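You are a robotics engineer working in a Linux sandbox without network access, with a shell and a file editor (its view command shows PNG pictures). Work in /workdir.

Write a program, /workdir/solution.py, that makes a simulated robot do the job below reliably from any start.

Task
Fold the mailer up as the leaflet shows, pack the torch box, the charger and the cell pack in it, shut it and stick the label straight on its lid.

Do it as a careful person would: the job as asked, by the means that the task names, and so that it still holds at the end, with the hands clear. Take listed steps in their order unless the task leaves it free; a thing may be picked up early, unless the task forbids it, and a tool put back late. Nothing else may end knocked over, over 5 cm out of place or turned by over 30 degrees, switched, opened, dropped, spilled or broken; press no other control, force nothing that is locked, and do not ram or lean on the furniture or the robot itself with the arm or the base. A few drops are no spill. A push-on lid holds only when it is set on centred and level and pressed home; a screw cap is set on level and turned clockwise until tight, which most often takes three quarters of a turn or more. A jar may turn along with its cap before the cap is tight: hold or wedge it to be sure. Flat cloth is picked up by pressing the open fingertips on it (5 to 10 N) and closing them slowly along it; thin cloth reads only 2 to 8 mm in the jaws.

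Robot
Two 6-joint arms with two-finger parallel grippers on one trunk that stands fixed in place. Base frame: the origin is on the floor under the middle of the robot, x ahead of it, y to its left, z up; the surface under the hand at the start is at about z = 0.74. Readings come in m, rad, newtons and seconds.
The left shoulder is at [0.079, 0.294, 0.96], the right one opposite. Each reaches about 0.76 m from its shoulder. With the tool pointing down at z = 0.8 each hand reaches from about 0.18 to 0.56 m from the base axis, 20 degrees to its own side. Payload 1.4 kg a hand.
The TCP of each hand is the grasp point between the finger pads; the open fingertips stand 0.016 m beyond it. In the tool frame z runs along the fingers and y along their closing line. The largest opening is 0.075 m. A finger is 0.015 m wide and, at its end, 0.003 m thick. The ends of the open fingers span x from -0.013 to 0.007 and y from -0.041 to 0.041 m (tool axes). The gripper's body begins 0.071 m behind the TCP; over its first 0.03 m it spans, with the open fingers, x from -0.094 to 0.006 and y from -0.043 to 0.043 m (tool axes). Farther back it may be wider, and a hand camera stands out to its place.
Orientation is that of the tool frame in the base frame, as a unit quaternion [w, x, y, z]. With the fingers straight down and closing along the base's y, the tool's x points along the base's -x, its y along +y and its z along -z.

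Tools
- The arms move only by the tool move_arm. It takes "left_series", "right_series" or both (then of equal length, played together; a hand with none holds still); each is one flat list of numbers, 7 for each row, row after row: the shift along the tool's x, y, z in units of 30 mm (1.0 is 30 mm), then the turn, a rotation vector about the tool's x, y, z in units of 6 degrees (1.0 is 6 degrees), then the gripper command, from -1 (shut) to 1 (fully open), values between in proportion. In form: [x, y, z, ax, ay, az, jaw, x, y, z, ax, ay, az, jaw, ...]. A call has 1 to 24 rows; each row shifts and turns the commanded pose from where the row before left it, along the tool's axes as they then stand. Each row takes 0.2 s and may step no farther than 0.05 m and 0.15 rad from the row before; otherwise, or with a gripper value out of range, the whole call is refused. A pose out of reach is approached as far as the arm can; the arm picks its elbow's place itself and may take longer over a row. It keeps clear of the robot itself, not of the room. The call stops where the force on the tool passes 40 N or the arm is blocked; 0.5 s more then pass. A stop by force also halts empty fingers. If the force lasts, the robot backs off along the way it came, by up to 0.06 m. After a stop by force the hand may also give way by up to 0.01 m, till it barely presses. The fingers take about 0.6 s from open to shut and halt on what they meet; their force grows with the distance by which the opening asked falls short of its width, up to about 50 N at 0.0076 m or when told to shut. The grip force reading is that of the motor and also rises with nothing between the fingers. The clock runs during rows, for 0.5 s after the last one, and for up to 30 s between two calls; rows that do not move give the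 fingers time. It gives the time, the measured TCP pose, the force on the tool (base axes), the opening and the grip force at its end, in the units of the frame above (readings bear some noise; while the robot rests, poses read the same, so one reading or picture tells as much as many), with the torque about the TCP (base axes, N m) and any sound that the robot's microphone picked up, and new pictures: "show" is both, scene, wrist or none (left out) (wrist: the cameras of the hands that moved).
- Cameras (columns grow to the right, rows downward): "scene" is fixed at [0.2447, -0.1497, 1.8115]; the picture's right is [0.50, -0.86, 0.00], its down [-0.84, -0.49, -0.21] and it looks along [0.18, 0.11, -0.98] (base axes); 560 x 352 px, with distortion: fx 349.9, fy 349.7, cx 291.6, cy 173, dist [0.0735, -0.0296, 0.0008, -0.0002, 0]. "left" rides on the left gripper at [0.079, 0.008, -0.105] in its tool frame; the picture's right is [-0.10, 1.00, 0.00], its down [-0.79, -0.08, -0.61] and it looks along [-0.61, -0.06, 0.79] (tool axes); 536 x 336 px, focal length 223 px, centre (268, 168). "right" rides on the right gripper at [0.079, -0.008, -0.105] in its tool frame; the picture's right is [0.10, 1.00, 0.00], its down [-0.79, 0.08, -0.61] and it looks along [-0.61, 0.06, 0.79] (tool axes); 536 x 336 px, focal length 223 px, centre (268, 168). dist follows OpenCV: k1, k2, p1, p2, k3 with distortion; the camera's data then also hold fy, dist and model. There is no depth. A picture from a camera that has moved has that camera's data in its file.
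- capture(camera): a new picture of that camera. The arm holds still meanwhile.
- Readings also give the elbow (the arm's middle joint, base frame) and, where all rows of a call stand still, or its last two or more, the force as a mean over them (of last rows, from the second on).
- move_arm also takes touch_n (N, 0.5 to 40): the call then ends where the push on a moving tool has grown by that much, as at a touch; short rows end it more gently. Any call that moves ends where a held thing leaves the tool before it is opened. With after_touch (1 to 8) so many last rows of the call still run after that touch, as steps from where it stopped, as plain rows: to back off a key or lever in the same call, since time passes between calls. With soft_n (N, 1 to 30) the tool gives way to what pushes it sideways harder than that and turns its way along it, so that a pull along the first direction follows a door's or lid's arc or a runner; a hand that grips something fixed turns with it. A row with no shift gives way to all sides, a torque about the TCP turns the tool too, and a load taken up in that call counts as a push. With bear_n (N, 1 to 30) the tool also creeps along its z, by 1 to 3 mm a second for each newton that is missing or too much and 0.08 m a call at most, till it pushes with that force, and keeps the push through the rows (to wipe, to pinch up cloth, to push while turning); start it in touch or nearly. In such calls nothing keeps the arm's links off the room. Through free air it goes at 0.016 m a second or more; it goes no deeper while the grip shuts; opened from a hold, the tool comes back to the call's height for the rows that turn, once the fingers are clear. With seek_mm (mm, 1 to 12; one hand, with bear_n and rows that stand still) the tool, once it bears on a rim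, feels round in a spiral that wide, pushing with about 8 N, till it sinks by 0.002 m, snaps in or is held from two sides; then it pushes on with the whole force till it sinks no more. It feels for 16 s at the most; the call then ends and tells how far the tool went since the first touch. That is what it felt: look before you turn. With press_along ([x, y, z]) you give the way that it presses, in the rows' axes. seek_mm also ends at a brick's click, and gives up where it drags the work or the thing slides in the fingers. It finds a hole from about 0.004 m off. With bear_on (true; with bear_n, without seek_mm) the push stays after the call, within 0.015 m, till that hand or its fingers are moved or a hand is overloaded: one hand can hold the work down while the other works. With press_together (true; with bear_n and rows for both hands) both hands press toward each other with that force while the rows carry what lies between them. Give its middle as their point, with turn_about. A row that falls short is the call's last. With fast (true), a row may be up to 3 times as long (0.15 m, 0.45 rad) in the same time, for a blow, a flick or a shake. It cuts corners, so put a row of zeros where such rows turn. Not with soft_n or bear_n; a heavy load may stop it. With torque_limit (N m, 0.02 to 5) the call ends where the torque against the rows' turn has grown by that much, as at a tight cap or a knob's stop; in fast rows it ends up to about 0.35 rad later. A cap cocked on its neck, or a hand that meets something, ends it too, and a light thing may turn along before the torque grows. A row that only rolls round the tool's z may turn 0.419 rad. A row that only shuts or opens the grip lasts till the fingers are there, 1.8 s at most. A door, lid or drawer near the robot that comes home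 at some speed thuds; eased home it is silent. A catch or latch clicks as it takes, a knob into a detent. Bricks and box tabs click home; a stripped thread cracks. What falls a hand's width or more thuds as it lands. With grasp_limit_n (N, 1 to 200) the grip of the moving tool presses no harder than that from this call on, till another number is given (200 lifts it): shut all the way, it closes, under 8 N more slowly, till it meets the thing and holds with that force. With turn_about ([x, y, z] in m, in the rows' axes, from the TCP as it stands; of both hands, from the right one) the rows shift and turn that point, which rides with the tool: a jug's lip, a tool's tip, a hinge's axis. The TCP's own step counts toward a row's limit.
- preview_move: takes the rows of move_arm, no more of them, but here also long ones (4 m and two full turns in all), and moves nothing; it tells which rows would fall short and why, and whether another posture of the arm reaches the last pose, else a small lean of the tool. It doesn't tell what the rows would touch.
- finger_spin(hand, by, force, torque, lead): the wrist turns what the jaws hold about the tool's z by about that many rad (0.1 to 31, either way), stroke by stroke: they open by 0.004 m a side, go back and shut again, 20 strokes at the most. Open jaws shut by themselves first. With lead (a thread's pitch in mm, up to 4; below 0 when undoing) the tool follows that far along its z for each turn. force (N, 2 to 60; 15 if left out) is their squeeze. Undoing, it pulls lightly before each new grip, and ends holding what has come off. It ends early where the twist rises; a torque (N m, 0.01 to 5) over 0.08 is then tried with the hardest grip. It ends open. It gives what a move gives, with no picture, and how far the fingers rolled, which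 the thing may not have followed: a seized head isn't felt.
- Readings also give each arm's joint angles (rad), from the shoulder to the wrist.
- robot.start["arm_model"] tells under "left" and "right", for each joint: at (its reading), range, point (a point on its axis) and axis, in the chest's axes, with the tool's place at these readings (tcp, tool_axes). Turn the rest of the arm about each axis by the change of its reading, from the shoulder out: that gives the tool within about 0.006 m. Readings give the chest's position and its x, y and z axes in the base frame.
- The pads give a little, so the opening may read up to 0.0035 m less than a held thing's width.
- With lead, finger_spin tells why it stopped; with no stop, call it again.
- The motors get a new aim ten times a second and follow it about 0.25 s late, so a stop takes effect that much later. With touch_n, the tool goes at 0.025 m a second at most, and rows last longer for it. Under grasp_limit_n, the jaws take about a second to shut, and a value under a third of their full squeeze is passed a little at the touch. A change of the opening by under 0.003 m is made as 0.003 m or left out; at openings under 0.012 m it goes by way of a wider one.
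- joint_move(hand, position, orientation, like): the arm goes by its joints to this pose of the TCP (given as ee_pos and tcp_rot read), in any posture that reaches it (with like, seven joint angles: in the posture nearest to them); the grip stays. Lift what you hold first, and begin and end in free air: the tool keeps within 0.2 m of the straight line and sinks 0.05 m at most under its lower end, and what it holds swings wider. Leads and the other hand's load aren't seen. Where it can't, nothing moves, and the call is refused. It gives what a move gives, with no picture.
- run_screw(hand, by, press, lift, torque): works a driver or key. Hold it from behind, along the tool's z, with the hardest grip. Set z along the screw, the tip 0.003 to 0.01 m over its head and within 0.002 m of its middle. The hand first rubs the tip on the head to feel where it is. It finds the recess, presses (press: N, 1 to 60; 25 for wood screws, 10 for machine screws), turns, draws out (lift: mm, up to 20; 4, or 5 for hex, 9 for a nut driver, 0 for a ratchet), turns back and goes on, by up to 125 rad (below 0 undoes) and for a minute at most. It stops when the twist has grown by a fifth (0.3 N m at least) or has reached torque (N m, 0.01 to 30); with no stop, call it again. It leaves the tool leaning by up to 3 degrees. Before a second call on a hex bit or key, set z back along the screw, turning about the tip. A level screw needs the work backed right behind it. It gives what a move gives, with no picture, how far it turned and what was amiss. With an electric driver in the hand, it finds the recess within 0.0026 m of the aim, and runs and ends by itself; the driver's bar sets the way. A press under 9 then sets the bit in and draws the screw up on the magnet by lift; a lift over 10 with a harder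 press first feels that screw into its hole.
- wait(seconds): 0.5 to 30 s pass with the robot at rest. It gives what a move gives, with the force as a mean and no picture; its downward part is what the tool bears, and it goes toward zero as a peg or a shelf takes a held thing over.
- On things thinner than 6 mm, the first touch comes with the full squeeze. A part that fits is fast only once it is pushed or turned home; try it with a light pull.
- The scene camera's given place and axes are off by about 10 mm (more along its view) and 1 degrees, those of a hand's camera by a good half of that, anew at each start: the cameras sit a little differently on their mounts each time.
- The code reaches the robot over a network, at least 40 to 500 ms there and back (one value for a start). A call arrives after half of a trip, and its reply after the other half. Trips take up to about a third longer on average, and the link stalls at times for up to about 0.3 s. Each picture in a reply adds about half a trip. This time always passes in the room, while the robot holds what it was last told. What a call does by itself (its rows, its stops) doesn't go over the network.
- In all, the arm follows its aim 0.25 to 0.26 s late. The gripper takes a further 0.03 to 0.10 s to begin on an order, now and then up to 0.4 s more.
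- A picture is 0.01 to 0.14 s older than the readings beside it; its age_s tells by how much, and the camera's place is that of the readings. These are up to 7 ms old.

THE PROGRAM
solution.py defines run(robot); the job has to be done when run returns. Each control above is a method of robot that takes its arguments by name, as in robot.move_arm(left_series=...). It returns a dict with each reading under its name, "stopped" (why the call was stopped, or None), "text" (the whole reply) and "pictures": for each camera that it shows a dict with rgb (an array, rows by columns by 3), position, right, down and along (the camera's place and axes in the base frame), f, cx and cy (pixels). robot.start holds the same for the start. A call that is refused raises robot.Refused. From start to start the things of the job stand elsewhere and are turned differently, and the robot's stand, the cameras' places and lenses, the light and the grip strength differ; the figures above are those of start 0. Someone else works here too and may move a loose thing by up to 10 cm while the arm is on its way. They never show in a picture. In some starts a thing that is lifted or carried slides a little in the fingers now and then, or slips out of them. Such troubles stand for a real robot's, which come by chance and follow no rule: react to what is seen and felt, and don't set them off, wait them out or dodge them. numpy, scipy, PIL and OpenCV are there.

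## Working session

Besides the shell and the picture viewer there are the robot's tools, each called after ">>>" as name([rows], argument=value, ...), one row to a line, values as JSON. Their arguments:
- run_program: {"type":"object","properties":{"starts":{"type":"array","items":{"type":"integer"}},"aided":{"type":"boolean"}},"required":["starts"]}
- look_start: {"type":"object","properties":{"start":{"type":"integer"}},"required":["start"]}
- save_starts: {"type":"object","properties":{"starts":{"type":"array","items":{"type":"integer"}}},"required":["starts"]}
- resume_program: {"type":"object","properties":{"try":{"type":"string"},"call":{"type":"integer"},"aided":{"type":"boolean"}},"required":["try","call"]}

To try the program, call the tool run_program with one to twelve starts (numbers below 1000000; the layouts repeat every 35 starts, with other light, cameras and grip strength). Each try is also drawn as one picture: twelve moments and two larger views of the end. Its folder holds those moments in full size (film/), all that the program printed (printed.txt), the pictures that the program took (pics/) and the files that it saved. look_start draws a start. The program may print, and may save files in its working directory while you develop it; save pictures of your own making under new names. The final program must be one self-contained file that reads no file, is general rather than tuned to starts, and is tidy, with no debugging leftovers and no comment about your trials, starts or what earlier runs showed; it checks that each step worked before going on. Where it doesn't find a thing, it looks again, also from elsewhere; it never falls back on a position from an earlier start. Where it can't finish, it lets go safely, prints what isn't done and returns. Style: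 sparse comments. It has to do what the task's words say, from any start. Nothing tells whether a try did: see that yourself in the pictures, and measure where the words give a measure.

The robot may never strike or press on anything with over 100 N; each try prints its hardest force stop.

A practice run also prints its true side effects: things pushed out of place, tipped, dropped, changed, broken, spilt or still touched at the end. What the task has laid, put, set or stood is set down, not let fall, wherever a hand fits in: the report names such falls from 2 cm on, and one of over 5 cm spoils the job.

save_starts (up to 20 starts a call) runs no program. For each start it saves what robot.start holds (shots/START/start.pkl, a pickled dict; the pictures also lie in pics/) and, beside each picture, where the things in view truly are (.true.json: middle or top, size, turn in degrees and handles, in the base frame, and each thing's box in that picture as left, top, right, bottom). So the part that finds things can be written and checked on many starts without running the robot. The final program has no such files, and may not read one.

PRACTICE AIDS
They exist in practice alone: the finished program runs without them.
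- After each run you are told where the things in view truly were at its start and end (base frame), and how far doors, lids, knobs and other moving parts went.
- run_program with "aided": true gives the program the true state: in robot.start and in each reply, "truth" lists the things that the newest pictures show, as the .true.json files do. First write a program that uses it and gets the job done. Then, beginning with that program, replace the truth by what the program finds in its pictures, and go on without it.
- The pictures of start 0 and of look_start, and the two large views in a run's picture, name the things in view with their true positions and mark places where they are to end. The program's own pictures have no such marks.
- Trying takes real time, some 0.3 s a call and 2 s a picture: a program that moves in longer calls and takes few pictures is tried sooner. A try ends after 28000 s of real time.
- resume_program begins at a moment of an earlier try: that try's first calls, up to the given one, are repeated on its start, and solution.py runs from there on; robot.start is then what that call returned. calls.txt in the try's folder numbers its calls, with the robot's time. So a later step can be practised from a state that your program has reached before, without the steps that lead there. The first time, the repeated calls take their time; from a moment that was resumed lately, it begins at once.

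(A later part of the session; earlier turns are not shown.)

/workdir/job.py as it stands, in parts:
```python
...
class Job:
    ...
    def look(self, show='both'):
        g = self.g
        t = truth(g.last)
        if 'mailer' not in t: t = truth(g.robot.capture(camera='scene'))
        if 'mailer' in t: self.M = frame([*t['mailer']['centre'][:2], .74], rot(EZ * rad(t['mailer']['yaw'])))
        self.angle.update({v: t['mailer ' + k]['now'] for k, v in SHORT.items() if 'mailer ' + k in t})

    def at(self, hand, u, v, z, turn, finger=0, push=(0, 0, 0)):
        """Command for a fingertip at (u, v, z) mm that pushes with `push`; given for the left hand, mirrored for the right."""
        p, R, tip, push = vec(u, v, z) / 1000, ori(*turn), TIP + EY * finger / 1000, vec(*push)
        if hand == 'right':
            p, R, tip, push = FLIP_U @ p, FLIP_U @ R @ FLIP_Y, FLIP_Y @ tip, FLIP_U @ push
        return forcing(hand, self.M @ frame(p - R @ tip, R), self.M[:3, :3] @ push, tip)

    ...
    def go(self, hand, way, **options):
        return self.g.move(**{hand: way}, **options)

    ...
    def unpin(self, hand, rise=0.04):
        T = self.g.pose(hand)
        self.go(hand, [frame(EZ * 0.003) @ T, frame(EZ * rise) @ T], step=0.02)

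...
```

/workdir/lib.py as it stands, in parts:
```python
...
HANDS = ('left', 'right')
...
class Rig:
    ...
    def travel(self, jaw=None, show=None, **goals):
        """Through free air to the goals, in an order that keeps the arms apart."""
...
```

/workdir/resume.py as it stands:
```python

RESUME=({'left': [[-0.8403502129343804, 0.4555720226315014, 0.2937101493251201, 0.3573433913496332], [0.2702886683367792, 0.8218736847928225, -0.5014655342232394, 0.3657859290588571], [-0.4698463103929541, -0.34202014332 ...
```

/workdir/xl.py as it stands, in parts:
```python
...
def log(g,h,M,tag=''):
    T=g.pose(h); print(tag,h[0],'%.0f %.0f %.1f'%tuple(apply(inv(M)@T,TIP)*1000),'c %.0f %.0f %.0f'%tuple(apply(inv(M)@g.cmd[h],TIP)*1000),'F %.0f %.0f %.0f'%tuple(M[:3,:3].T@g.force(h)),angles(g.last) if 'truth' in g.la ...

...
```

```bash
cd /workdir && cat job.py m1.py m2.py
```

```text
JOBS = []
OTHER = {'left': 'right', 'right': 'left'}
FLIP_U, FLIP_Y = np.diag([-1., 1, 1]), np.diag([1., -1, 1])


class Job:
    def __init__(self, robot):
        self.g = Rig(robot)
        self.M, self.angle = None, {}
        JOBS.append(self)

    def look(self, show='both'):
        g = self.g
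        t = truth(g.last)
        if 'mailer' not in t: t = truth(g.robot.capture(camera='scene'))
        if 'mailer' in t: self.M = frame([*t['mailer']['centre'][:2], .74], rot(EZ * rad(t['mailer']['yaw'])))
        self.angle.update({v: t['mailer ' + k]['now'] for k, v in SHORT.items() if 'mailer ' + k in t})

    def at(self, hand, u, v, z, turn, finger=0, push=(0, 0, 0)):
        """Command for a fingertip at (u, v, z) mm that pushes with `push`; given for the left hand, mirrored for the right."""
        p, R, tip, push = vec(u, v, z) / 1000, ori(*turn), TIP + EY * finger / 1000, vec(*push)
        if hand == 'right':
            p, R, tip, push = FLIP_U @ p, FLIP_U @ R @ FLIP_Y, FLIP_Y @ tip, FLIP_U @ push
        return forcing(hand, self.M @ frame(p - R @ tip, R), self.M[:3, :3] @ push, tip)

    def settle(self, hand, T, tries=2, within=0.002):
        """Corrects the command until the measured pose is T."""
        g = self.g
        for _ in range(tries):
            D = inv(g.pose(hand)) @ T
            if norm(D[:3, 3]) > within or norm(rotvec(D[:3, :3])) > 0.02:
                self.go(hand, g.cmd[hand] @ D, step=0.01)

    def track(self, hand, T, jaw=None, limit=0.06, **options):
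        """Moves toward T and carries over the lead that the command has over the loaded arm."""
        g = self.g
        lead = inv(g.pose(hand)) @ g.cmd[hand]
        lead = blend(np.eye(4), lead, min(1, limit / max(norm(lead[:3, 3]), 1e-6)))
        return self.go(hand, (T @ lead, g.jaw[hand] if jaw is None else jaw), **{'step': 0.01, **options})

    def adopt(self, hand, T):
        """The held mailer is where the hand has got to, instead of T."""
        D = self.g.pose(hand) @ inv(T)
        p, turn = apply(D, T[:3, 3]), rotvec(D[:3, :3])[2]
        self.M = frame((p - T[:3, 3]) * [1, 1, 0]) @ about(T[:3, 3], EZ * turn) @ self.M

    def tip(self, hand, finger=0):
        p = apply(inv(self.M) @ self.g.pose(hand), TIP + EY * finger / 1000 * SIDE[hand]) * 1000
        return p * [SIDE[hand], 1, 1]

    def go(self, hand, way, **options):
        return self.g.move(**{hand: way}, **options)

    def land(self, hand, u, v, turn, finger=0):
        self.go(hand, self.at(hand, u, v, 18, turn, finger), step=0.02)
        self.go(hand, self.at(hand, u, v, -8, turn, finger), step=0.005, rest=1)
        return self.tip(hand, finger)[2]

    def pin(self, hand, u, v, turn, force=20):
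        self.land(hand, u, v, turn)
        self.go(hand, forcing(hand, self.g.pose(hand), -EZ * force, TIP), step=0.012)
        log(self.g, hand, self.M, 'pin')

    def unpin(self, hand, rise=0.04):
        T = self.g.pose(hand)
        self.go(hand, [frame(EZ * 0.003) @ T, frame(EZ * rise) @ T], step=0.02)

    def lift_ear(self, hand, name, v):
        turn, f = (90, 15, -12), 35
        at = lambda u, z: self.at(hand, u, v, z, turn, f)
        for _ in range(4):
            z = self.land(hand, -165, v, turn, f)
            self.go(hand, [at(-165, z - 3), at(-121, z - 3)], step=0.008)
            self.go(hand, [at(-117, z + 20), at(-105, z + 45)], step=0.03)
            self.go(hand, at(-175, z + 45), step=0.02, show='wrist'); log(self.g, hand, self.M, 'ear')
            if ang(self.g, name) > 14:
                return True

    def raise_back(self):
        g, L, R = self.g, 'left', 'right'
        self.look()
        g.travel(left=self.at(L, -165, 85, 50, (90, 15, -12), 35), right=self.at(R, -25, 25, 50, (90, 22, -15)), jaw=dict(left=0.07, right=0))
        self.pin(R, -25, 25, (90, 22, -15))
        self.lift_ear(L, 'eLB', 85)
        turn, f, v = (90, -8, -42), 20, 92
        self.go(L, (self.at(L, -190, v, 40, turn, f), 0.04))
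        z = self.land(L, -172, v, turn, f)
        self.go(L, [self.at(L, u, v, z + 1, turn, f) for u in (-165, -116)], step=0.008)
        G = self.at(L, -104, v, z + 12, turn)
        self.go(L, (G, 0), step=0.004, rest=3, grasp_limit_n=30); log(g, L, self.M, 'grip %.4f' % g.width(L))
        swing = lambda a: self.M @ fold({'B': a})['B'] @ inv(self.M) @ G
        self.go(L, [swing(a) for a in (15, 30, 45, 60, 45, 25)], step=0.008, turn=0.08)
        self.go(L, [(swing(25), 0.02), swing(25), swing(25) @ frame(-EZ * 0.07)], step=0.015, show='both'); log(g, L, self.M, 'off')

    def fold_back(self):
        g, L, R = self.g, 'left', 'right'
        self.unpin(R)
        self.look()
        low = (0, -7, 42)
        g.travel(left=self.at(L, -190, 170, 70, (90, 20, -55)), right=self.at(R, -50, -42, 50, low), jaw=0)
        self.pin(R, -50, -42, low)
        r, turn = 135, (90, 20, -55)
        self.go(L, [self.at(L, u, 61.5 + r, z, turn) for u, z in ((-175, 20), (-160, 3), (-80, 3))], step=0.01); log(g, L, self.M, 'in')

        def arc(a):
            k = np.interp(a, [25, 60], [0, 1])
            return self.at(L, -80 + 22 * min(1, a / 60), 61.5 + r * np.cos(rad(a)), r * np.sin(rad(a)) + 3, (90, 20 * max(0, 1 - a / 60), -55 - 15 * k))
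        self.go(L, [arc(a) for a in (10, 20, 30, 45, 60, 75, 90, 105, 122)], step=0.02, show='scene'); log(g, L, self.M, 122)
        g.move(left=[arc(130), arc(135), arc(146)], right=[frame(EZ * 0.004) @ g.pose(R), self.at(R, -70, -42, 20, low), self.at(R, -200, -42, 40, low)], step=0.03, show='scene'); log(g, L, self.M, 146)
        self.look()
        press = lambda z, force=0, u=-45: self.at(R, u, 24, z, (90, 5, -25), 0, (0, -0.2 * force, -force))
        self.go(R, [self.at(R, -200, 0, 110, (50, 0, 0)), press(110, 0, -150), press(90), press(50)], step=0.035, show='both'); log(g, R, self.M, 'above')
        for force in (5, 12, 20, 28):
            self.go(R, press(30, force), step=0.012, show='wrist'); log(g, R, self.M, force)
        self.go(R, [press(50), press(110), press(150, 0, -220)], step=0.03)
        self.go(L, [arc(a) for a in (135, 115, 90, 70)] + [self.at(L, -190, 110, 130, (90, 15, -55))], step=0.02, show='both'); log(g, L, self.M, 'back')

    def fold_front(self, home):
        g, L, R = self.g, 'left', 'right'
        self.look()
        B = self.angle['B']

        def lid(a, n=5, u=-20):
            return self.at(R, u, 61.5 + 150 * np.cos(rad(a)) - n * np.sin(rad(a)), 150 * np.sin(rad(a)) + n * np.cos(rad(a)), (90, 50, 0))

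        def hold(tilt, bend, r=34):
            p = apply(about(vec(0, 0.0615, 0), -EX * rad(tilt)) @ fold({'F': bend})['F'], [0, -0.0615 - r / 1000, 0.0015]) * 1000
            return self.at(L, -50, p[1], p[2], (0, 10, 90 - tilt - bend))
        g.travel(left=self.at(L, -200, -60, 220, (0, 10, 25)), right=lid(B, 90, -60), jaw=dict(left=0.075, right=0))
        self.go(R, lid(B, 15))
        self.go(R, [lid(a) for a in (B - 15, B - 30, 22)], step=0.012)
        self.go(R, [frame(EZ * 0.19) @ lid(22), self.at(R, -230, 120, 260, (90, 30, 0))], step=0.04, show='both'); log(g, R, self.M, 'over')
        t = B - 8
        self.go(L, [hold(t, 0, 100), hold(t, 0)], step=0.025, show='both'); log(g, L, self.M, 'around')
        self.go(L, (hold(t, 0), 0), rest=4, grasp_limit_n=30); log(g, L, self.M, 'grip %.4f' % g.width(L))
        way, start = [], self.M
        for s in (0.2, 0.4, 0.6, 0.8, 1):
            self.M = blend(start, home, s)
            way.append(hold(t * (1 - s), s * t))
        self.go(L, way + [hold(0, 85), frame(-EZ * 0.014) @ hold(0, 85)], step=0.02, show='both'); log(g, L, self.M, 'down')
        self.adopt(L, hold(0, 85))
        self.press_front()

    def press_front(self):
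        g, L, R = self.g, 'left', 'right'
        pin = (90, 18, -25)
        g.travel(right=self.at(R, -40, 15, 70, pin))
        self.pin(R, -40, 15, pin)

        def arc(a, r=47, force=4.5):
            s, c = np.sin(rad(a)), np.cos(rad(a))
            return self.at(L, -45, -61.5 - r * c, r * s + 2, (0, 10, 10), -15, (0, force * s, force * c))
        self.go(L, [(arc(88, 36, 3), 0.03)] + [arc(a) for a in (90, 105, 120, 135, 148)], step=0.015, rest=1); log(g, L, self.M, 'over')
        self.go(L, [arc(120, 50, 0), (arc(85, 55, 0), 0.05), arc(80, 100, 0)], step=0.02, show='both'); log(g, L, self.M, 'back')
        self.unpin(R, 0.08)

    def hold(self, hand):
        """Takes the front wall by its faces, to keep the mailer still."""
        g = self.g
        at = lambda v, z: self.at(hand, -38, v, z, (0, 28, 0))
        g.travel(jaw=0.075, **{hand: at(-72, 90)})
        self.go(hand, at(-68, 28), step=0.02)
        self.go(hand, (at(-61.5, 28), 0), step=0.003, rest=8, grasp_limit_n=30); log(g, hand, self.M, 'hold %.4f' % g.width(hand))
        T = at(-61.5, self.tip(hand)[2] + 1)
        self.go(hand, T)
        self.settle(hand, T); log(g, hand, self.M, 'held')
        self.angle['F'], self.grip = 90, (hand, inv(self.M) @ g.pose(hand))

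    def let_go(self, hand):
        T = self.g.cmd[hand]
        self.go(hand, [(T, 0.05), T, T, frame(EZ * 0.07) @ T], step=0.025)

    def ear_way(self, hand, wall, psi, rho=38):
        s = 1 if wall == 'B' else -1
        p = apply(fold(self.angle)[wall], vec(-95 - rho * np.cos(rad(psi)), s * (61.5 + (20 if s > 0 else 30)), 1.5 + rho * np.sin(rad(psi))) / 1000) * 1000
        if s > 0:
            turn = [np.interp(psi, [20, 90, 130], c) for c in ((70, 45, 20), (15, 40, 42), (-48, -15, 15))]
        else:
            turn = (0, 32, np.interp(psi, [0, 90], [10, 0]))
        return self.at(hand, *p, turn)

    def fold_ears(self, hand):
        g, n = self.g, hand[0].upper()
        way = lambda *a: self.ear_way(hand, *a)
        g.travel(jaw=0, **{hand: frame(EZ * 0.06) @ way('F', -30)})
        self.go(hand, [way('F', a) for a in (-30, 0, 30, 60, 90, 115, 140, 165, 190)], step=0.012, show='wrist'); log(g, hand, self.M, 'F')
        self.go(hand, [way('F', 150), frame(EZ * 0.05) @ way('F', 130)], step=0.015, show='wrist'); log(g, hand, self.M, 'F off')
        self.angle[f'e{n}F'] = 90
        self.go(hand, [self.at(hand, -180, 0, 90, (40, 25, -25)), way('B', -10, 100), way('B', -30)], step=0.03)
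        self.go(hand, [way('B', a) for a in (0, 20, 40, 60, 80, 100, 120, 135, 150, 165, 185)], step=0.012, show='wrist'); log(g, hand, self.M, 'B')
        self.go(hand, [way('B', 160), way('B', 130), way('B', 130) @ frame(-EZ * 0.08)], step=0.015, show='both'); log(g, hand, self.M, 'B off')
        self.angle[f'e{n}B'] = 90

    def nudge_back(self, hand):
        """Pushes the back wall upright again, from behind the lid."""
        arc = lambda a, u=-65: self.at(hand, u, 61.5 + 110 * np.cos(rad(a)), 110 * np.sin(rad(a)) + 3, (90, 20, -55))
        a = self.angle['B'] - 15
        self.go(hand, [self.at(hand, -200, 60, 110, (70, 25, -40)), arc(a, -175), arc(a)], step=0.03)
        self.go(hand, [arc(a + 25), arc(95)], step=0.015); log(self.g, hand, self.M, 'nudge')
        self.go(hand, [arc(62), arc(62, -185), self.at(hand, -200, 60, 110, (70, 25, -40))], step=0.03, show='both'); log(self.g, hand, self.M, 'nudged')
        self.angle['B'] = 74

    def follow(self):
        hand, T = self.grip
        self.adopt(hand, self.M @ T)

    def roll_side(self, hand):
        g, n = self.g, hand[0].upper()
        low, v = (90, 25, -22), -8
        g.travel(jaw=0, **{hand: self.at(hand, -250, v, 60, low)})
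        z = self.land(hand, -248, v, low)
        self.go(hand, [self.at(hand, -248, v, z - 3, low), self.at(hand, -213, v, z - 3, low)], step=0.008)
        self.go(hand, [self.at(hand, u, v, z + h, low) for u, h in ((-207, 15), (-185, 35), (-160, 52), (-135, 58))], step=0.025, show='wrist'); log(g, hand, self.M, 'lift')

        def up(a, r=70, force=3):
            s, c = np.sin(rad(a)), np.cos(rad(a))
            return self.at(hand, -101 - r * c, v, r * s + 2, (90, 25, np.interp(a, [10, 90], [-40, -62])), 0, (force * s, 0, force * c))
        self.go(hand, [self.at(hand, -210, v, 80, low), self.at(hand, -265, v, 50, low)], step=0.03, show='wrist'); log(g, hand, self.M, 'out')
        self.follow()
        self.go(hand, [up(2, 160, 0), up(3, 73, 0)], step=0.02, show='wrist'); log(g, hand, self.M, 'in')
        self.go(hand, [up(a) for a in (15, 30, 45)], step=0.015, show='wrist'); log(g, hand, self.M, 'up')
        self.follow()
        self.go(hand, [up(65, 74), up(90, 74)], step=0.015, show='both'); log(g, hand, self.M, 'up')

        def roll(lean, jaw, z, force=4, u=-100):
            return self.at(hand, u, v, z, (90, 25 + 7 * (1 - lean / 65), -lean), jaw / 2, (force, 0, -3 * (lean < 60))), jaw / 1000
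        self.go(hand, [up(45, 105, 0), roll(62, 70, 36, 0, -190)], step=0.03, rest=1, show='wrist'); log(g, hand, self.M, 'back')
        self.follow()
        for A in ([(62, 70, 36, 0, -135), (62, 70, 38)], [(45, 62, 40)], [(25, 55, 40)], [(10, 48, 35), (0, 36, 28, 2)]):
            self.go(hand, [roll(*a) for a in A], step=0.012, show='both'); log(g, hand, self.M, A[-1][0])
        for _ in range(12):
            if self.tip(hand)[2] < 38:
                break
            g.last = g.robot.wait(seconds=8); log(g, hand, self.M, 'wait')
        self.follow()
        T = self.at(hand, -95, v, 22, (90, 32, 0))
        for _ in range(6):
            self.go(hand, (T, 0), step=0.005, rest=6, grasp_limit_n=15, show='wrist'); log(g, hand, self.M, 'pinch %.4f' % g.width(hand))
            if g.width(hand) < 0.0105 and not g.last['stopped']:
                break

    def hold_side(self, hand):
        """Takes a locked side wall by its faces."""
        g = self.g
        at = lambda z: self.at(hand, -95, -8, z, (90, 32, 0))
        g.travel(jaw=0.05, **{hand: at(95)})
        self.go(hand, at(25), step=0.02)
        self.go(hand, (at(25), 0), rest=6, grasp_limit_n=30); log(g, hand, self.M, 'hold %.4f' % g.width(hand))
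        self.grip = hand, inv(self.M) @ g.pose(hand)

    def carry(self, goal):
        """Slides the held mailer to `goal`."""
        hand, T = self.grip
        self.go(hand, [frame(EZ * 0.002) @ blend(self.M, goal, s) @ T for s in (0.25, 0.5, 0.75, 1)], step=0.02)
        self.settle(hand, goal @ T)
        self.follow()

    def riding(self, hand, panel, G, **angles):
        """The pose G, given for the upright lid, carried along with `panel`."""
        return self.M @ fold({'B': 87, **angles})[panel] @ inv(fold({'B': 90})[panel]) @ inv(self.M) @ G

    def fold_wings(self):
        g = self.g

        def pose(hand, wing, lid, rise=0):
            name = 'w' + hand[0].upper()
            return self.riding(hand, name, self.at(hand, -127, 61.5, 144, (0, 30, 0)), lid=lid, **{name: wing}) @ frame(-EZ * rise)
        both = lambda *way, jaw=0: {h: [(pose(h, *w), jaw) for w in way] for h in HANDS}
        g.travel(jaw=0.06, **{h: pose(h, 0, 5, 0.06) for h in HANDS})
        g.move(**both((0, 5), jaw=0.06), step=0.02, show='both'); log(g, 'left', self.M, 'around')
        g.move(**both((0, 5)), rest=6, grasp_limit_n=25); log(g, 'left', self.M, 'grip %.4f %.4f' % (g.width('left'), g.width('right')))
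        g.move(**both(*[(w, 3) for w in (20, 40, 60, 80, 96)]), step=0.012, show='both'); log(g, 'left', self.M, 'in')
        g.move(**both((97, 15), (96, 30), (94, 45)), step=0.012, show='both'); log(g, 'left', self.M, 'down')
        g.move(**both((92, 45), (92, 45), (92, 45), (92, 45, 0.06), jaw=0.014), step=0.015, show='both'); log(g, 'left', self.M, 'off')

    def fold_tuck(self):
        g, L, R = self.g, 'left', 'right'
        stop = lambda u, v: self.at(R, u, v, 25, (90, 4, -50))
        grasp = lambda tuck, lid, rise=0: self.riding(L, 'tuck', self.at(L, 35, 61.5, 214, (0, 18, 0)), lid=lid, tuck=tuck) @ frame(-EZ * rise)

        def push(tuck, lid, jaw, lean, out=0):
            p = apply(fold({'B': 87, 'lid': lid, 'tuck': tuck})['tuck'], vec(35, 244 + 30, -1 - out) / 1000) * 1000
            return self.at(L, *p, (0, 18, lean), jaw / 2), jaw / 1000
        lid = self.angle['lid']
        g.travel(left=grasp(0, lid, 0.07), right=frame(EZ * 0.08) @ stop(-140, 80), jaw=dict(left=0.06, right=0))
        g.move(left=grasp(0, lid), right=[stop(-140, 80), stop(-45, 82), stop(-45, 72)], step=0.02, show='both'); log(g, L, self.M, 'around')
        self.go(L, (grasp(0, lid), 0), rest=6, grasp_limit_n=25); log(g, L, self.M, 'grip %.4f' % g.width(L))
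        self.go(L, [grasp(a, 26) for a in (15, 30, 45, 57)], step=0.012, show='both'); log(g, L, self.M, 'turned')
        self.go(L, [push(57, 26, 20, 80), push(63, 27, 36, 78), push(80, 32, 42, 72), push(95, 38, 42, 65)], step=0.008, show='both'); log(g, L, self.M, 95)
        self.go(L, [push(112, 46, 36, 62), push(114, 56, 16, 60)], step=0.008, show='both'); log(g, L, self.M, 114)
        self.go(L, [push(110, 64, 0, 55), push(104, 72, 0, 55)], step=0.008, show='both'); log(g, L, self.M, 'in')
        top = lambda v, z: self.at(L, 20, v, z, (0, 30, 35))
        self.go(L, [push(104, 72, 0, 55, 18), top(-70, 125), top(-35, 120), top(-42, 55)], step=0.015, show='both'); log(g, L, self.M, 'pressed')
        g.move(left=[top(-42, 120)], right=[stop(-45, 82), stop(-140, 80), frame(EZ * 0.1) @ stop(-140, 80)], step=0.025, show='both'); log(g, L, self.M, 'off')

def run(robot):
    j=Job(robot)
    j.raise_back(); j.fold_back()

def run(robot):
    j=Job(robot); g=j.g; L,R=HANDS
    j.look()
    top=lambda z,f=0: j.at(R,-98,-20,z,(0,5,25),0,(0,0,-f))
    g.travel(right=top(100),jaw=0); j.go(R,top(70),step=.01)
    for f in (8,16,25):
        j.go(R,top(64,f),step=.008,rest=2,show='wrist'); log(g,R,j.M,'top %d'%f)
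    j.unpin(R,.06); log(g,R,j.M,'off')
    g.travel(right=j.at(R,-200,-80,170,(60,30,-20))); j.look()
    j.hold(L); j.carry(frame([.435,.04,.74],rot(-EZ*np.pi/2))); j.let_go(L); g.last=robot.capture(camera='scene'); j.look()
    j.angle['lid']=9
    j.fold_wings(); j.look(); print(j.angle)
    j.fold_tuck()
    for i in range(3):
        g.last=robot.wait(seconds=20); log(g,L,j.M,'wait'); print(ang(g,'lid'))
```

```bash
cd /workdir; ls runs | tail -5; ls runs/067_start1 runs/067_start1/pics | head -50; cat dev.py dry.py res.py mk.sh clr.py; nproc; free -g
```

```text
064_start1
065_start1
066_start1
067_start1
068_start1
runs/067_start1:
calls.txt
cmds.pkl
film
film.png
pics
printed.txt
solution.py

runs/067_start1/pics:
236_right.json
236_right.png
243_left.json
243_left.png
243_right.json
243_right.png
243_scene.json
243_scene.png
import json,pickle,glob,sys
from lib import *
np.set_printoptions(precision=4,suppress=True,linewidth=170)
def load(f):
    p=json.load(open(f[:-4]+'.json')); p['rgb']=cv2.imread(f)[:,:,::-1].copy()
    for k in ('position','right','down','along'): p[k]=np.array(p[k])
    return p
def camT(p):
    U,_,V=np.linalg.svd(np.c_[p['right'],p['down'],p['along']]); return frame(p['position'],U@V)
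def proj(p,T,X):
    c=apply(inv(T),X); x=c[...,:2]/c[...,2:]
    if 'dist' in p:
        k1,k2,p1,p2,k3=p['dist']; r=(x**2).sum(-1,keepdims=True); a,b=x[...,:1],x[...,1:]
        x=x*(1+k1*r+k2*r*r)+np.concatenate([2*p1*a*b+p2*(r+2*a*a),p1*(r+2*b*b)+2*p2*a*b],-1)
    return x*[p['f'],p.get('fy',p['f'])]+[p['cx'],p['cy']]
def rectify(p,T,M,u0=-250,u1=250,v0=-140,v1=320,s=2,z=.003):
    U,V=np.meshgrid(np.arange(u0,u1,1/s),np.arange(v1,v0,-1/s))
    X=apply(M,np.stack([U/1000,V/1000,U*0+z],-1)); uv=proj(p,T,X).astype(np.float32)
    return cv2.remap(p['rgb'],uv[...,0],uv[...,1],cv2.INTER_CUBIC)
# dry run of solution.py on a perfect robot: prints reach / clearance warnings.  usage: dry.py [x y yaw]
import sys,pickle,json,copy,importlib
from lib import *
import solution,clr
import os
CARD=os.environ.get('CARD'); ANG=eval(os.environ.get('ANG','{}'))
class Fake:
    Refused=RuntimeError
    def __init__(s,x,y,yaw):
        s.T={'left':frame([.33,.3,.95],DOWN),'right':frame([.33,-.3,.95],DOWN)}; s.j={h:.075 for h in HANDS}; s.n=0
        s.truth=[dict(name='mailer',centre=[x,y,.741],yaw=yaw,tilt=0)]; s.truth+=[dict(name='mailer '+k,now=ANG.get(solution.SHORT[k],{'back wall':74,'front wall':74}.get(k,0))) for k in solution.SHORT]; s.start=s.rep()
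    def rep(s):
        r=dict(stopped=None,text='',pictures={},truth=s.truth,time=0)
        for h in HANDS:
            x,y,z,w=Rot.from_matrix(s.T[h][:3,:3]).as_quat()
            r.update({h+'_ee_pos':s.T[h][:3,3].copy(),h+'_tcp_rot':[w,x,y,z],h+'_width':s.j[h],h+'_ft_force':[0,0,0],h+'_finger_force':0,h+'_torque':[0,0,0]})
        return r
    def move_arm(s,left_series=None,right_series=None,**k):
        s.n+=1; S={h:np.reshape(v,(-1,7)) for h,v in (('left',left_series),('right',right_series)) if v is not None}
        w=dict(gap=9,left=9,right=9,trunk=9,table=9); qq={}; hit={}
        for i in range(len(next(iter(S.values())))):
            for h,v in S.items():
                assert norm(v[i,:3])*.03<=.05 and rad(norm(v[i,3:6])*6)<=.15,'long row'
                s.T[h]=s.T[h]@frame(v[i,:3]*.03,rot(rad(v[i,3:6]*6))); s.j[h]=(v[i,6]+1)*.0375
                q,m=ik(h,s.T[h])
                if m<w[h]: w[h]=m; qq[h]=q
                b=balls(h,s.T[h])[2:]; zt=min(apply(s.T[h],[.003,0,.016])[2]-.74,0); w['table']=min(w['table'],(b[:,2]-b[:,3]).min()-.74-zt)
                w['trunk']=min(w['trunk'],trunk_gap(s.T[h]))
            if solution.JOBS and solution.JOBS[-1].M is not None and CARD:
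                J=solution.JOBS[-1]
                for h in S:
                    for kk,vv in clr.clear(h,s.T[h],s.j[h],J.M,J.angle,skip=('fp','fm')).items():
                        if vv<4: hit[(h[0]+kk[0],kk[1])]=min(vv,hit.get((h[0]+kk[0],kk[1]),9))
            w['gap']=min(w['gap'],gap(s.T['left'],s.T['right']))
        bad={k:round(float(v),3) for k,v in w.items() if v<dict(gap=.012,trunk=.005,table=.008).get(k,.08)}
        if hit: bad['card']=clr.worst(hit,4)
        if bad:
            import traceback
            st=[f'{f.name}:{f.lineno}' for f in traceback.extract_stack() if f.filename.endswith('solution.py') and f.name not in ('play','move','play2','go','run')]
            print('!! call',s.n,st,bad,{h:np.round(q,2).tolist() for h,q in qq.items() if h in bad},file=sys.stderr)
        return s.rep()
    def wait(s,**k): return s.rep()
    def capture(s,**k): return s.rep()
a=[float(v) for v in sys.argv[1:]] or [.40,0,-90]
import io,contextlib
f=Fake(*a)
if solution.RESUME: f.T={h:np.array(solution.RESUME[0][h]) for h in HANDS}; f.j=dict(solution.RESUME[1]); f.start=f.rep()
with contextlib.redirect_stdout(io.StringIO()): solution.run(f)
print('calls',f.n)
# res.py TRY CALL -> resume.py (commanded poses at that call; put it last in mk.sh)
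import sys,pickle
t,c=sys.argv[1],int(sys.argv[2])
tm=float(open(f'runs/{t}/calls.txt').read().split('\n')[c-1].split()[1])
C=pickle.load(open(f'runs/{t}/cmds.pkl','rb')); e=[x for x in C if x[0]<tm+.3][-1]
print(tm,e[0]); open('resume.py','w').write('\nRESUME=%r\n'%((e[1],{k:float(v) for k,v in e[2].items()}),))
#!/bin/bash
cat "$@" > solution.py && python -c "import ast;ast.parse(open('solution.py').read())" && echo built
# design tool: clearance between hand and card
from lib import *
exec(open('card.py').read()); exec(open('xl.py').read())
def tri(y):
    P=[]
    for z in np.arange(16,-72,-6.):
        s=(16-z)/87
        for x in np.linspace(7-s,-13-81*s,int(3+14*s)): P.append([x,y,z,1.7])
    return P
BODY=[[x,y,z,0] for x in np.linspace(-94,6,8) for y in np.linspace(-43,43,7) for z in (-71,-86,-101) if z==-71 or x in(-94,6) or abs(y)==43]
def parts(h,T,jaw):
    b=balls(h,T)
    f=lambda P:np.c_[apply(T,np.array(P)[:,:3]/1000),np.array(P)[:,3]/1000]
    return dict(fp=f(tri(jaw*500+1.7)),fm=f(tri(-jaw*500-1.7)),body=np.vstack([f(BODY),b[6:8]]),cam=b[8:10],wrist=b[10:15],arm=b[15:])
def pdist(P,name,W):
    o=PANELS[name][3]; L=apply(inv(W),P[:,:3]); o2=o[:,:2]
    e=np.roll(o2,-1,0)-o2; d=L[:,None,:2]-o2; t=np.clip((d*e).sum(-1)/(e*e).sum(-1),0,1)
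    dd=norm(d-t[...,None]*e,axis=-1).min(1); c=e[:,0]*d[...,1]-e[:,1]*d[...,0]
    dd[(c>=0).all(1)|(c<=0).all(1)]=0
    return np.hypot(dd,L[:,2]-.0015)-.0015-P[:,3]
def clear(h,T,jaw,M,angles,skip=(),panels=None):
    """{(part,panel):mm}"""
    F=fold(angles); out={}
    for pn,P in parts(h,T,jaw).items():
        for k in panels or PANELS:
            if (pn,k) in skip or pn in skip or k in skip: continue
            out[pn,k]=pdist(P,k,M@F[k]).min()*1000
        if pn[0]!='f': out[pn,'table']=((P[:,2]-P[:,3]).min()-.74)*1000
    return out
def worst(d,n=3): return ' '.join('%s/%s=%.0f'%(*k,v) for k,v in sorted(d.items(),key=lambda kv:kv[1])[:n])
def Mat(x=.385,y=0,yaw=-90): return frame([x,y,.74],rot(EZ*rad(yaw)))
2
               total        used        free      shared  buff/cache   available
Mem:               3           0           3           0           0           3
Swap:              0           0           0
```

View /workdir/start0/pics/000_scene.png

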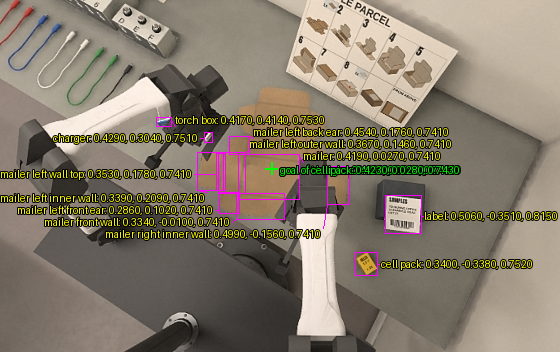

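```bash
cd /workdir && cat runs/068_start1/printed.txt | head -20; cat > m2.py <<'EOF'

def run(robot):
    j=Job(robot); g=j.g; L,R=HANDS
    j.look()
    top=lambda z,f=0: j.at(R,-95,-15,z,(0,-6,22),0,(0,0,-f))
    g.travel(right=top(100),jaw=0); j.go(R,top(72),step=.01)
    for f in (8,16,24,30,35,40):
        r=j.go(R,top(66,f),step=.008,rest=2,show='wrist'); log(g,R,j.M,'top %d'%f)
        if 'click' in r['text'] or r['stopped']: break
    j.unpin(R,.06); log(g,R,j.M,'off')
EOF
python res.py 067_start1 185 && ./mk.sh lib.py card.py xl.py job.py m2.py resume.py; python dry.py .443 .160 -89
```

```text
top 8 r 98 -23 63.1 c 113 -45 27 F -0 -0 9 Lt=76 Ri=109 Rt=69 Ro=90 F=87 B=87 lid=8 eRF=90 wL=12 wR=-1 |443 160 741 y-89 t0
top 16 r 98 -26 59.4 c 130 -72 -5 F -0 2 17 Lt=76 Ri=109 Rt=69 Ro=90 F=87 B=87 lid=8 eRF=90 wL=12 wR=-1 |443 160 742 y-89 t0
top 25 r 102 -30 53.0 c 151 -104 -37 F 2 1 22 Lt=76 Ri=109 Rt=69 Ro=90 F=87 B=87 lid=8 eRF=90 wL=12 wR=-1 |443 160 742 y-89 t0
off r 104 -29 109.1 c 102 -30 113 F 1 -1 -1 Ri=109 Rt=70 Ro=90 F=87 B=87 lid=8 tuck=-6 eRF=90 wL=12 wR=-1 |443 160 741 y-89 t0
hold 0.0099 l -36 -60 29.9 c -38 -62 28 F 0 0 -0 Li=103 Lt=76 Lo=90 Ri=109 Rt=70 F=87 B=87 lid=8 eLF=90 eRF=90 |444 160 741 y-89 t0
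held l -36 -60 31.8 c -43 -68 30 F 1 0 0 Li=103 Lt=76 Lo=90 Ri=109 Rt=70 F=91 B=87 lid=8 eLF=90 eRF=90 |444 161 743 y-88 t1
around l -126 64 147.7 c -127 62 144 F 0 0 0 Li=104 Lt=76 Lo=90 Rt=70 Ro=90 lid=8 tuck=-6 eRB=90 wL=11 wR=-1 |450 50 741 y-98 t0
grip 0.0024 0.0024 l -125 63 145.1 c -127 62 144 F -0 1 -0 Li=104 Lt=76 Lo=90 Ri=64 Rt=50 Ro=51 lid=7 eRB=85 wL=1 wR=1 |429 42 749 y-90 t6
in l -80 34 152.7 c -83 25 144 F -2 -1 2 Li=104 Lt=76 Lo=90 Ri=65 Rt=53 Ro=51 lid=8 tuck=-6 eRB=85 wL=93 wR=94 |435 41 752 y-89 t9
down l -79 1 136.9 c -84 -18 97 F -1 0 11 Li=104 Lt=76 Lo=90 Ri=104 Ro=56 lid=23 tuck=-6 eRB=88 wL=92 wR=97 |451 40 742 y-89 t0
off l -82 -75 116.2 c -85 -75 115 F 1 2 -0 Li=104 Lt=76 Lo=90 Ri=75 Rt=44 Ro=52 F=91 eLF=90 eRF=89 wR=54 |442 37 741 y-90 t0
{'Li': 103.5, 'Lt': 75.7, 'Lo': 89.7, 'Ri': 74.7, 'Rt': 43.5, 'Ro': 52.0, 'eLF': 89.6, 'eRF': 89.1, 'wL': 11.7, 'wR': 54.1, 'F': 90.8, 'lid': 9}
   ! left hand : row 15 (row 15: joint 4 at its end (1 is at the shoulder); short by 0.01 m and 0.052 rad)
   ! left hand : row 3 (row 3: joint 4 at its end (1 is at the shoulder); short by 0.008 m and 0.035 rad)
around l 28 55 239.7 c 28 55 240 F -1 -3 -1 Lt=76 Ri=72 Ro=48 F=91 B=89 lid=9 tuck=-6 eRF=89 eRB=86 wL=51 wR=41 |543 -73 741 y-57 t0
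   ! left hand : row 2 (row 2: joint 4 at its end (1 is at the shoulder); short by 0.012 m and 0.07 rad)
grip 0.0304 l 26 45 218.1 c 26 45 218 F 4 4 0 Lt=76 Ri=72 Ro=48 F=91 B=89 lid=9 tuck=-6 eRF=89 eRB=86 wL=51 wR=41 |543 -73 741 y-57 t0
turned l 31 -21 185.4 c 35 -12 180 F -0 -0 2 Li=104 Lt=76 Ri=72 Ro=48 F=91 B=89 lid=9 eRF=89 eRB=86 wL=51 wR=41 |543 -73 741 y-57 t0
95 l 25 -48 126.9 c 35 -37 126 F -0 -1 -1 Lt=76 Ri=72 Rt=47 Ro=48 F=91 B=89 lid=9 eRF=89 eRB=86 wL=51 wR=41 |543 -73 741 y-57 t0
114 l 26 -54 106.5 c 35 -44 101 F -0 1 -0 Lt=76 Lo=90 Ri=72 Rt=47 Ro=48 F=91 B=89 lid=9 eRF=89 eRB=86 wR=41 |543 -73 741 y-57 t0
475.0 475.0
built
calls 9!! call 1 ['travel:230'] {'right': 0.049} {'right': [0.96, 1.16, 0.6, 1.23, -0.37, -0.64]}
!! call 2 [] {'right': 0.061} {'right': [0.96, 1.16, 0.64, 1.19, -0.37, -0.64]}
```

>>> resume_program(try="067_start1", call=185, aided=true)

```text
start 1: the program ran to its end; ended at 493 s after 7 calls; force stops 0; side effects: none; picture: runs/069_start1/film.png
truly, at the start (base frame, m): mailer middle [0.411, 0.055, 0.741], turned -83.0 degrees; torch box middle [0.312, 0.351, 0.753], turned 141.0 degrees; mailer inside top [0.415, 0.055, 0.743], turned -83.0 degrees; charger middle [0.607, 0.314, 0.751], turned 164.0 degrees; cell pack middle [0.317, -0.252, 0.752], turned -79.0 degrees; label middle [0.479, -0.366, 0.815], turned -77.0 degrees; mailer right front ear middle [0.334, -0.078, 0.741], turned to -0.0 degrees (shut 90.0, open 0.0); mailer right wall top middle [0.43, -0.109, 0.741], turned to 0.0 degrees (shut 90.0, open 0.0); mailer right inner wall middle [0.434, -0.143, 0.741], turned to 0.0 degrees (shut 90.0, open 0.0); mailer right outer wall middle [0.426, -0.075, 0.741], turned to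 0.0 degrees (shut 90.0, open 0.0); mailer left front ear middle [0.306, 0.166, 0.741], turned to -0.0 degrees (shut 90.0, open 0.0); mailer front wall middle [0.319, 0.044, 0.741], turned to 0.0 degrees (shut 90.0, open 0.0); mailer left outer wall middle [0.396, 0.184, 0.741], turned to 0.0 degrees (shut 90.0, open 0.0); mailer left wall top middle [0.392, 0.218, 0.741], turned to 0.0 degrees (shut 90.0, open 0.0); mailer left inner wall middle [0.388, 0.252, 0.741], turned to 0.0 degrees (shut 90.0, open 0.0); mailer right back ear middle [0.517, -0.056, 0.741], turned to 0.0 degrees (shut 90.0, open 0.0)
truly, at the end (base frame, m): mailer middle [0.443, 0.16, 0.741], turned -89.0 degrees; torch box middle [0.312, 0.351, 0.753], turned 141.0 degrees; mailer inside top [0.447, 0.16, 0.743], turned -89.0 degrees; charger middle [0.607, 0.314, 0.751], turned 164.0 degrees; cell pack middle [0.316, -0.254, 0.752], turned -82.0 degrees; label middle [0.482, -0.361, 0.815], turned -80.0 degrees; mailer right wall top middle [0.445, 0.065, 0.806], turned to 69.6 degrees (shut 90.0, open 0.0); mailer right lid wing middle [0.505, 0.051, 0.865], turned to -1.4 degrees (shut 90.0, open 0.0); mailer right inner wall middle [0.445, 0.069, 0.776], turned to 108.9 degrees (shut 90.0, open 0.0); mailer right outer wall middle [0.445, 0.061, 0.773], turned to 89.8 degrees (shut 90.0, open 0.0); mailer lid middle [0.502, 0.161, 0.864], turned to 7.7 degrees (shut 90.0, open 0.0); mailer front wall middle [0.38, 0.158, 0.773], turned to 86.9 degrees (shut 90.0, open 0.0); mailer tuck flap middle [0.498, 0.161, 0.952], turned to -5.9 degrees (shut 90.0, open 0.0); mailer back wall middle [0.506, 0.161, 0.773], turned to 87.2 degrees (shut 90.0, open 0.0); mailer left lid wing middle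 [0.495, 0.271, 0.865], turned to 11.7 degrees (shut 90.0, open 0.0); mailer left wall top middle [0.441, 0.255, 0.805], turned to 75.7 degrees (shut 90.0, open 0.0)
truly, parts that move: mailer right front ear turns from 90 (shut) to 0 (open) degrees: -0 at the start, -0 to 89.6 on the way, 89.6 at the end; mailer right wall top turns from 90 (shut) to 0 (open) degrees: 0 at the start, 0 to 69.6 on the way, 69.6 at the end; mailer right inner wall turns from 90 (shut) to 0 (open) degrees: 0 at the start, 0 to 109.2 on the way, 108.9 at the end; mailer right outer wall turns from 90 (shut) to 0 (open) degrees: 0 at the start, 0 to 89.9 on the way, 89.8 at the end; mailer left front ear turns from 90 (shut) to 0 (open) degrees: -0 at the start, -0 to 89.5 on the way, 89.5 at the end; mailer front wall turns from 90 (shut) to 0 (open) degrees: 0 at the start, 0 to 86.9 on the way, 86.9 at the end; mailer left outer wall turns from 90 (shut) to 0 (open) degrees: 0 at the start, 0 to 89.7 on the way, 89.7 at the end; mailer left wall top turns from 90 (shut) to 0 (open) degrees: 0 at the start, 0 to 75.7 on the way, 75.7 at the end
top 8 r 94 -17 66.9 c 99 -33 30 F 2 -2 8 Lt=76 Ri=109 Rt=69 Ro=90 F=87 B=87 lid=8 eRF=90 wL=12 wR=-1 |443 160 741 y-89 t0
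top 16 r 93 -17 64.8 c 105 -54 -4 F -1 1 17 Lt=76 Ri=109 Rt=70 Ro=90 F=87 B=87 lid=8 eRF=90 wL=12 wR=-1 |443 160 742 y-89 t0
top 24 r 94 -19 61.0 c 113 -76 -36 F 1 0 23 Lt=76 Ri=109 Rt=70 Ro=90 F=87 B=87 lid=8 eRF=90 wL=12 wR=-1 |443 160 742 y-89 t0
   ! stopped in row 6 (right hand): the arm was blocked (hand on something outside); the commanded pose is now the measured one
top 30 r 98 -14 71.3 c 98 -14 71 F 0 -0 0 Lt=76 Ri=109 Rt=70 Ro=90 F=87 B=87 lid=8 eRF=90 wL=12 wR=-1 |443 160 741 y-89 t0
off r 93 -14 127.8 c 98 -14 131 F 3 -3 -1 Ri=109 Rt=70 Ro=90 F=87 B=87 lid=8 tuck=-6 eRF=90 wL=12 wR=-1 |443 160 741 y-89 t0
```

```bash
cd /workdir; cat runs/065_start1/printed.txt | tail -25; echo; tail -22 runs/065_start1/solution.py | cut -c1-260 | head -20; echo; tail -12 runs/066_start1/printed.txt;  cat runs/067_start1/printed.txt
```

```text
light w9.0 f8 l -85 33 30.8 c -95 35 24 F 2 -3 3 Li=120 Lt=59 Lo=90 F=86 eLF=90 eRF=70 eLB=90 eRB=83 wL=14 |472 10 744 y-97 t1
palm 0 w9.0 f8 l -84 33 29.6 c -95 35 14 F 0 -7 12 Li=119 Lt=61 Lo=90 F=86 eLF=90 eRF=70 eLB=90 eRB=83 wL=14 |472 9 744 y-97 t1
palm 8 w9.0 f8 l -84 32 27.4 c -108 2 -22 F -1 -7 18 Li=118 Lt=62 Lo=90 F=86 eLF=90 eRF=70 eLB=90 eRB=83 wL=14 |472 9 744 y-97 t1
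palm 16 w9.0 f7 l -83 31 25.2 c -122 -34 -54 F 1 -8 25 Li=114 Lt=66 Lo=90 F=86 eLF=90 eRF=70 eLB=90 eRB=83 wL=14 |473 9 744 y-97 t1
palm 24 w9.0 f8 l -85 25 16.2 c -137 -72 -79 F 2 -6 29 Li=111 Lt=69 Lo=90 F=85 eLF=90 eRF=70 eLB=90 eRB=83 wL=14 |473 9 744 y-97 t1
palm 30 w9.2 f9 l -84 24 13.4 c -149 -103 -95 F 3 -4 32 Li=104 Lt=77 Lo=90 F=85 eLF=90 eRF=69 eLB=90 eRB=83 wL=14 |473 9 744 y-97 t1
   ! heard: click, click
pinch w9.0 f14 l -84 24 13.0 c -149 -103 -95 F 2 -6 33 Li=100 Lt=80 Lo=90 F=85 eLF=90 eRF=69 eLB=90 eRB=83 wL=14 |473 9 744 y-97 t1
pinch w8.8 f52 l -84 24 13.1 c -149 -103 -95 F 0 -4 32 Li=100 Lt=80 Lo=90 F=85 eLF=90 eRF=69 eLB=90 eRB=83 wL=14 |473 9 744 y-97 t1
off l -93 33 87.2 c -95 35 90 F 0 1 -1 Li=99 Lt=80 Lo=90 F=87 eLF=90 eRF=64 eLB=90 eRB=83 wL=13 |466 12 744 y-95 t1

            self.go(hand, [roll(*a) for a in A], step=0.012, show='both'); log(g, hand, self.M, A[-1][0])
        self.follow()
        T = self.at(hand, -95, v, 22, (90, 32, 0))
        self.go(hand, (T, 0), step=0.005, rest=6, grasp_limit_n=45, show='both'); log(g, hand, self.M, 'pinch %.4f' % g.width(hand))
        self.go(hand, [(T, 0.04), T, T, frame(EZ * 0.07) @ T], step=0.02, show='both'); log(g, hand, self.M, 'off')

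def snd(g): return [l for l in g.last['text'].split('\n') if 'sound' in l or 'click' in l]
def run(robot):
    j=Job(robot); g=j.g; L,R=HANDS
    j.look()
    palm=vec(.003,0,-.071)
    up=lambda v,z,lean,f=0: forcing(L,j.at(L,-95,v,z,(90,lean,0)),-EZ*f,palm)
    st=lambda t: log(g,L,j.M,t+' w%.1f f%.0f'%(g.width(L)*1000,g.last['left_finger_force']))
    j.go(L,(up(35,24,52),0),rest=8,grasp_limit_n=6,show='wrist'); st('light')
    for f in (0,8,16,24,30):
        j.go(L,(up(35,14,52,f),0),step=.01,rest=2,show='wrist'); st('palm %d'%f)
    for n in (15,45):
        j.go(L,(g.cmd[L],0),rest=6,grasp_limit_n=n,show='wrist'); st('pinch')
    T=up(35,20,52)
    j.go(L, [T,(T, 0.04), T, frame(EZ * 0.07) @ T], step=0.02, show='both'); log(g, L, j.M, 'off')

back r 174 -7 66.8 c 174 -8 67 F 0 0 2 Li=102 Lt=78 Lo=90 Ri=25 Rt=22 Ro=38 F=86 eLF=90 eRF=84 eRB=83 |440 162 742 y-90 t0
62 r 77 -8 81.3 c 70 -14 82 F 4 -1 0 Li=103 Lt=78 Lo=90 Ri=31 Rt=28 Ro=84 eLF=90 eRF=89 eLB=90 eRB=89 |441 164 742 y-90 t0
45 r 64 -11 69.9 c 69 -22 57 F 2 -1 2 Li=103 Lt=78 Lo=90 Ri=41 Rt=39 Ro=90 eLF=90 eRF=90 eRB=90 wR=-1 |443 166 742 y-89 t0
25 r 59 -11 59.6 c 58 -19 51 F 5 -3 3 Li=103 Lt=78 Lo=90 Ri=50 Rt=56 Ro=90 eLF=90 eRF=90 eLB=90 eRB=90 |442 166 742 y-89 t0
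0 r 66 -9 30.6 c 72 -16 19 F 5 -3 2 Li=103 Lt=77 Lo=90 Ri=53 Rt=98 Ro=89 F=87 eLF=90 eRF=89 eLB=90 eRB=89 |442 165 742 y-89 t0
pinch 0.0231 r 81 -8 27.6 c 95 -8 22 F -0 -0 0 Li=103 Lt=77 Lo=90 Ri=74 Rt=90 Ro=89 F=87 eLF=90 eRF=89 eLB=90 eRB=90 |443 161 742 y-89 t0
pinch 0.0231 r 81 -8 27.6 c 95 -8 22 F 0 -1 1 Li=103 Lt=77 Lo=90 Ri=74 Rt=90 Ro=89 F=87 eLF=90 eRF=89 eLB=90 eRB=90 |443 161 742 y-89 t0
pinch 0.0229 r 81 -8 27.6 c 95 -8 22 F -1 -1 0 Li=103 Lt=77 Lo=90 Ri=75 Rt=89 Ro=89 F=87 eLF=90 eRF=89 eLB=90 eRB=90 |443 160 742 y-89 t0
pinch 0.0227 r 81 -8 27.6 c 95 -8 22 F 0 -1 1 Li=103 Lt=77 Lo=90 Ri=75 Rt=89 Ro=89 F=87 eLF=90 eRF=89 eLB=90 eRB=90 |443 160 742 y-89 t0
pinch 0.0218 r 81 -8 27.4 c 95 -8 22 F -0 -2 1 Li=103 Lt=77 Lo=90 Ri=80 Rt=86 Ro=89 F=87 eLF=90 eRF=90 eLB=90 eRB=90 |443 160 742 y-89 t0
pinch 0.0218 r 82 -8 27.4 c 95 -8 22 F -1 -1 1 Li=103 Lt=77 Lo=90 Ri=80 Rt=86 Ro=89 F=87 eLF=90 eRF=90 eLB=90 eRB=90 |443 160 742 y-89 t0
off r 92 -11 85.2 c 95 -8 92 F 1 0 0 Li=103 Lt=77 Lo=90 Ri=50 Rt=59 Ro=65 eLF=90 eRF=88 eLB=90 eRB=87 |441 156 742 y-89 t1
['stopped', 'text', 'time', 'chest position', 'chest axes', 'stops so far', 'truth', 'pictures', 'arm_model']
pinch 0.0088 r 81 -8 27.6 c 89 -8 22 F -1 -1 2 Li=103 Lt=77 Lo=90 Ri=110 Rt=70 Ro=90 eLF=90 eRF=90 eLB=90 eRB=90 |443 161 742 y-89 t0
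pinch 0.0086 r 81 -8 27.6 c 89 -8 22 F 1 -2 0 Li=103 Lt=77 Lo=90 Ri=110 Rt=70 Ro=90 eLF=90 eRF=90 eLB=90 eRB=90 |443 161 742 y-89 t0
pinch 0.0086 r 81 -8 27.6 c 89 -8 22 F 1 -1 1 Li=103 Lt=77 Lo=90 Ri=110 Rt=70 Ro=90 eLF=90 eRF=90 eLB=90 eRB=90 |443 161 742 y-89 t0
off r 88 -11 85.6 c 89 -8 92 F 3 -3 -1 Li=103 Lt=77 Lo=90 Ri=109 Rt=69 Ro=90 eLF=90 eRF=90 eLB=90 eRB=90 |443 160 742 y-89 t0
free r 199 -80 168.0 c 200 -80 170 F -3 4 0 Li=103 Lt=76 Lo=90 Ri=109 Rt=69 Ro=90 eLF=90 eRF=90 wL=12 wR=-1 |443 160 741 y-89 t0
```

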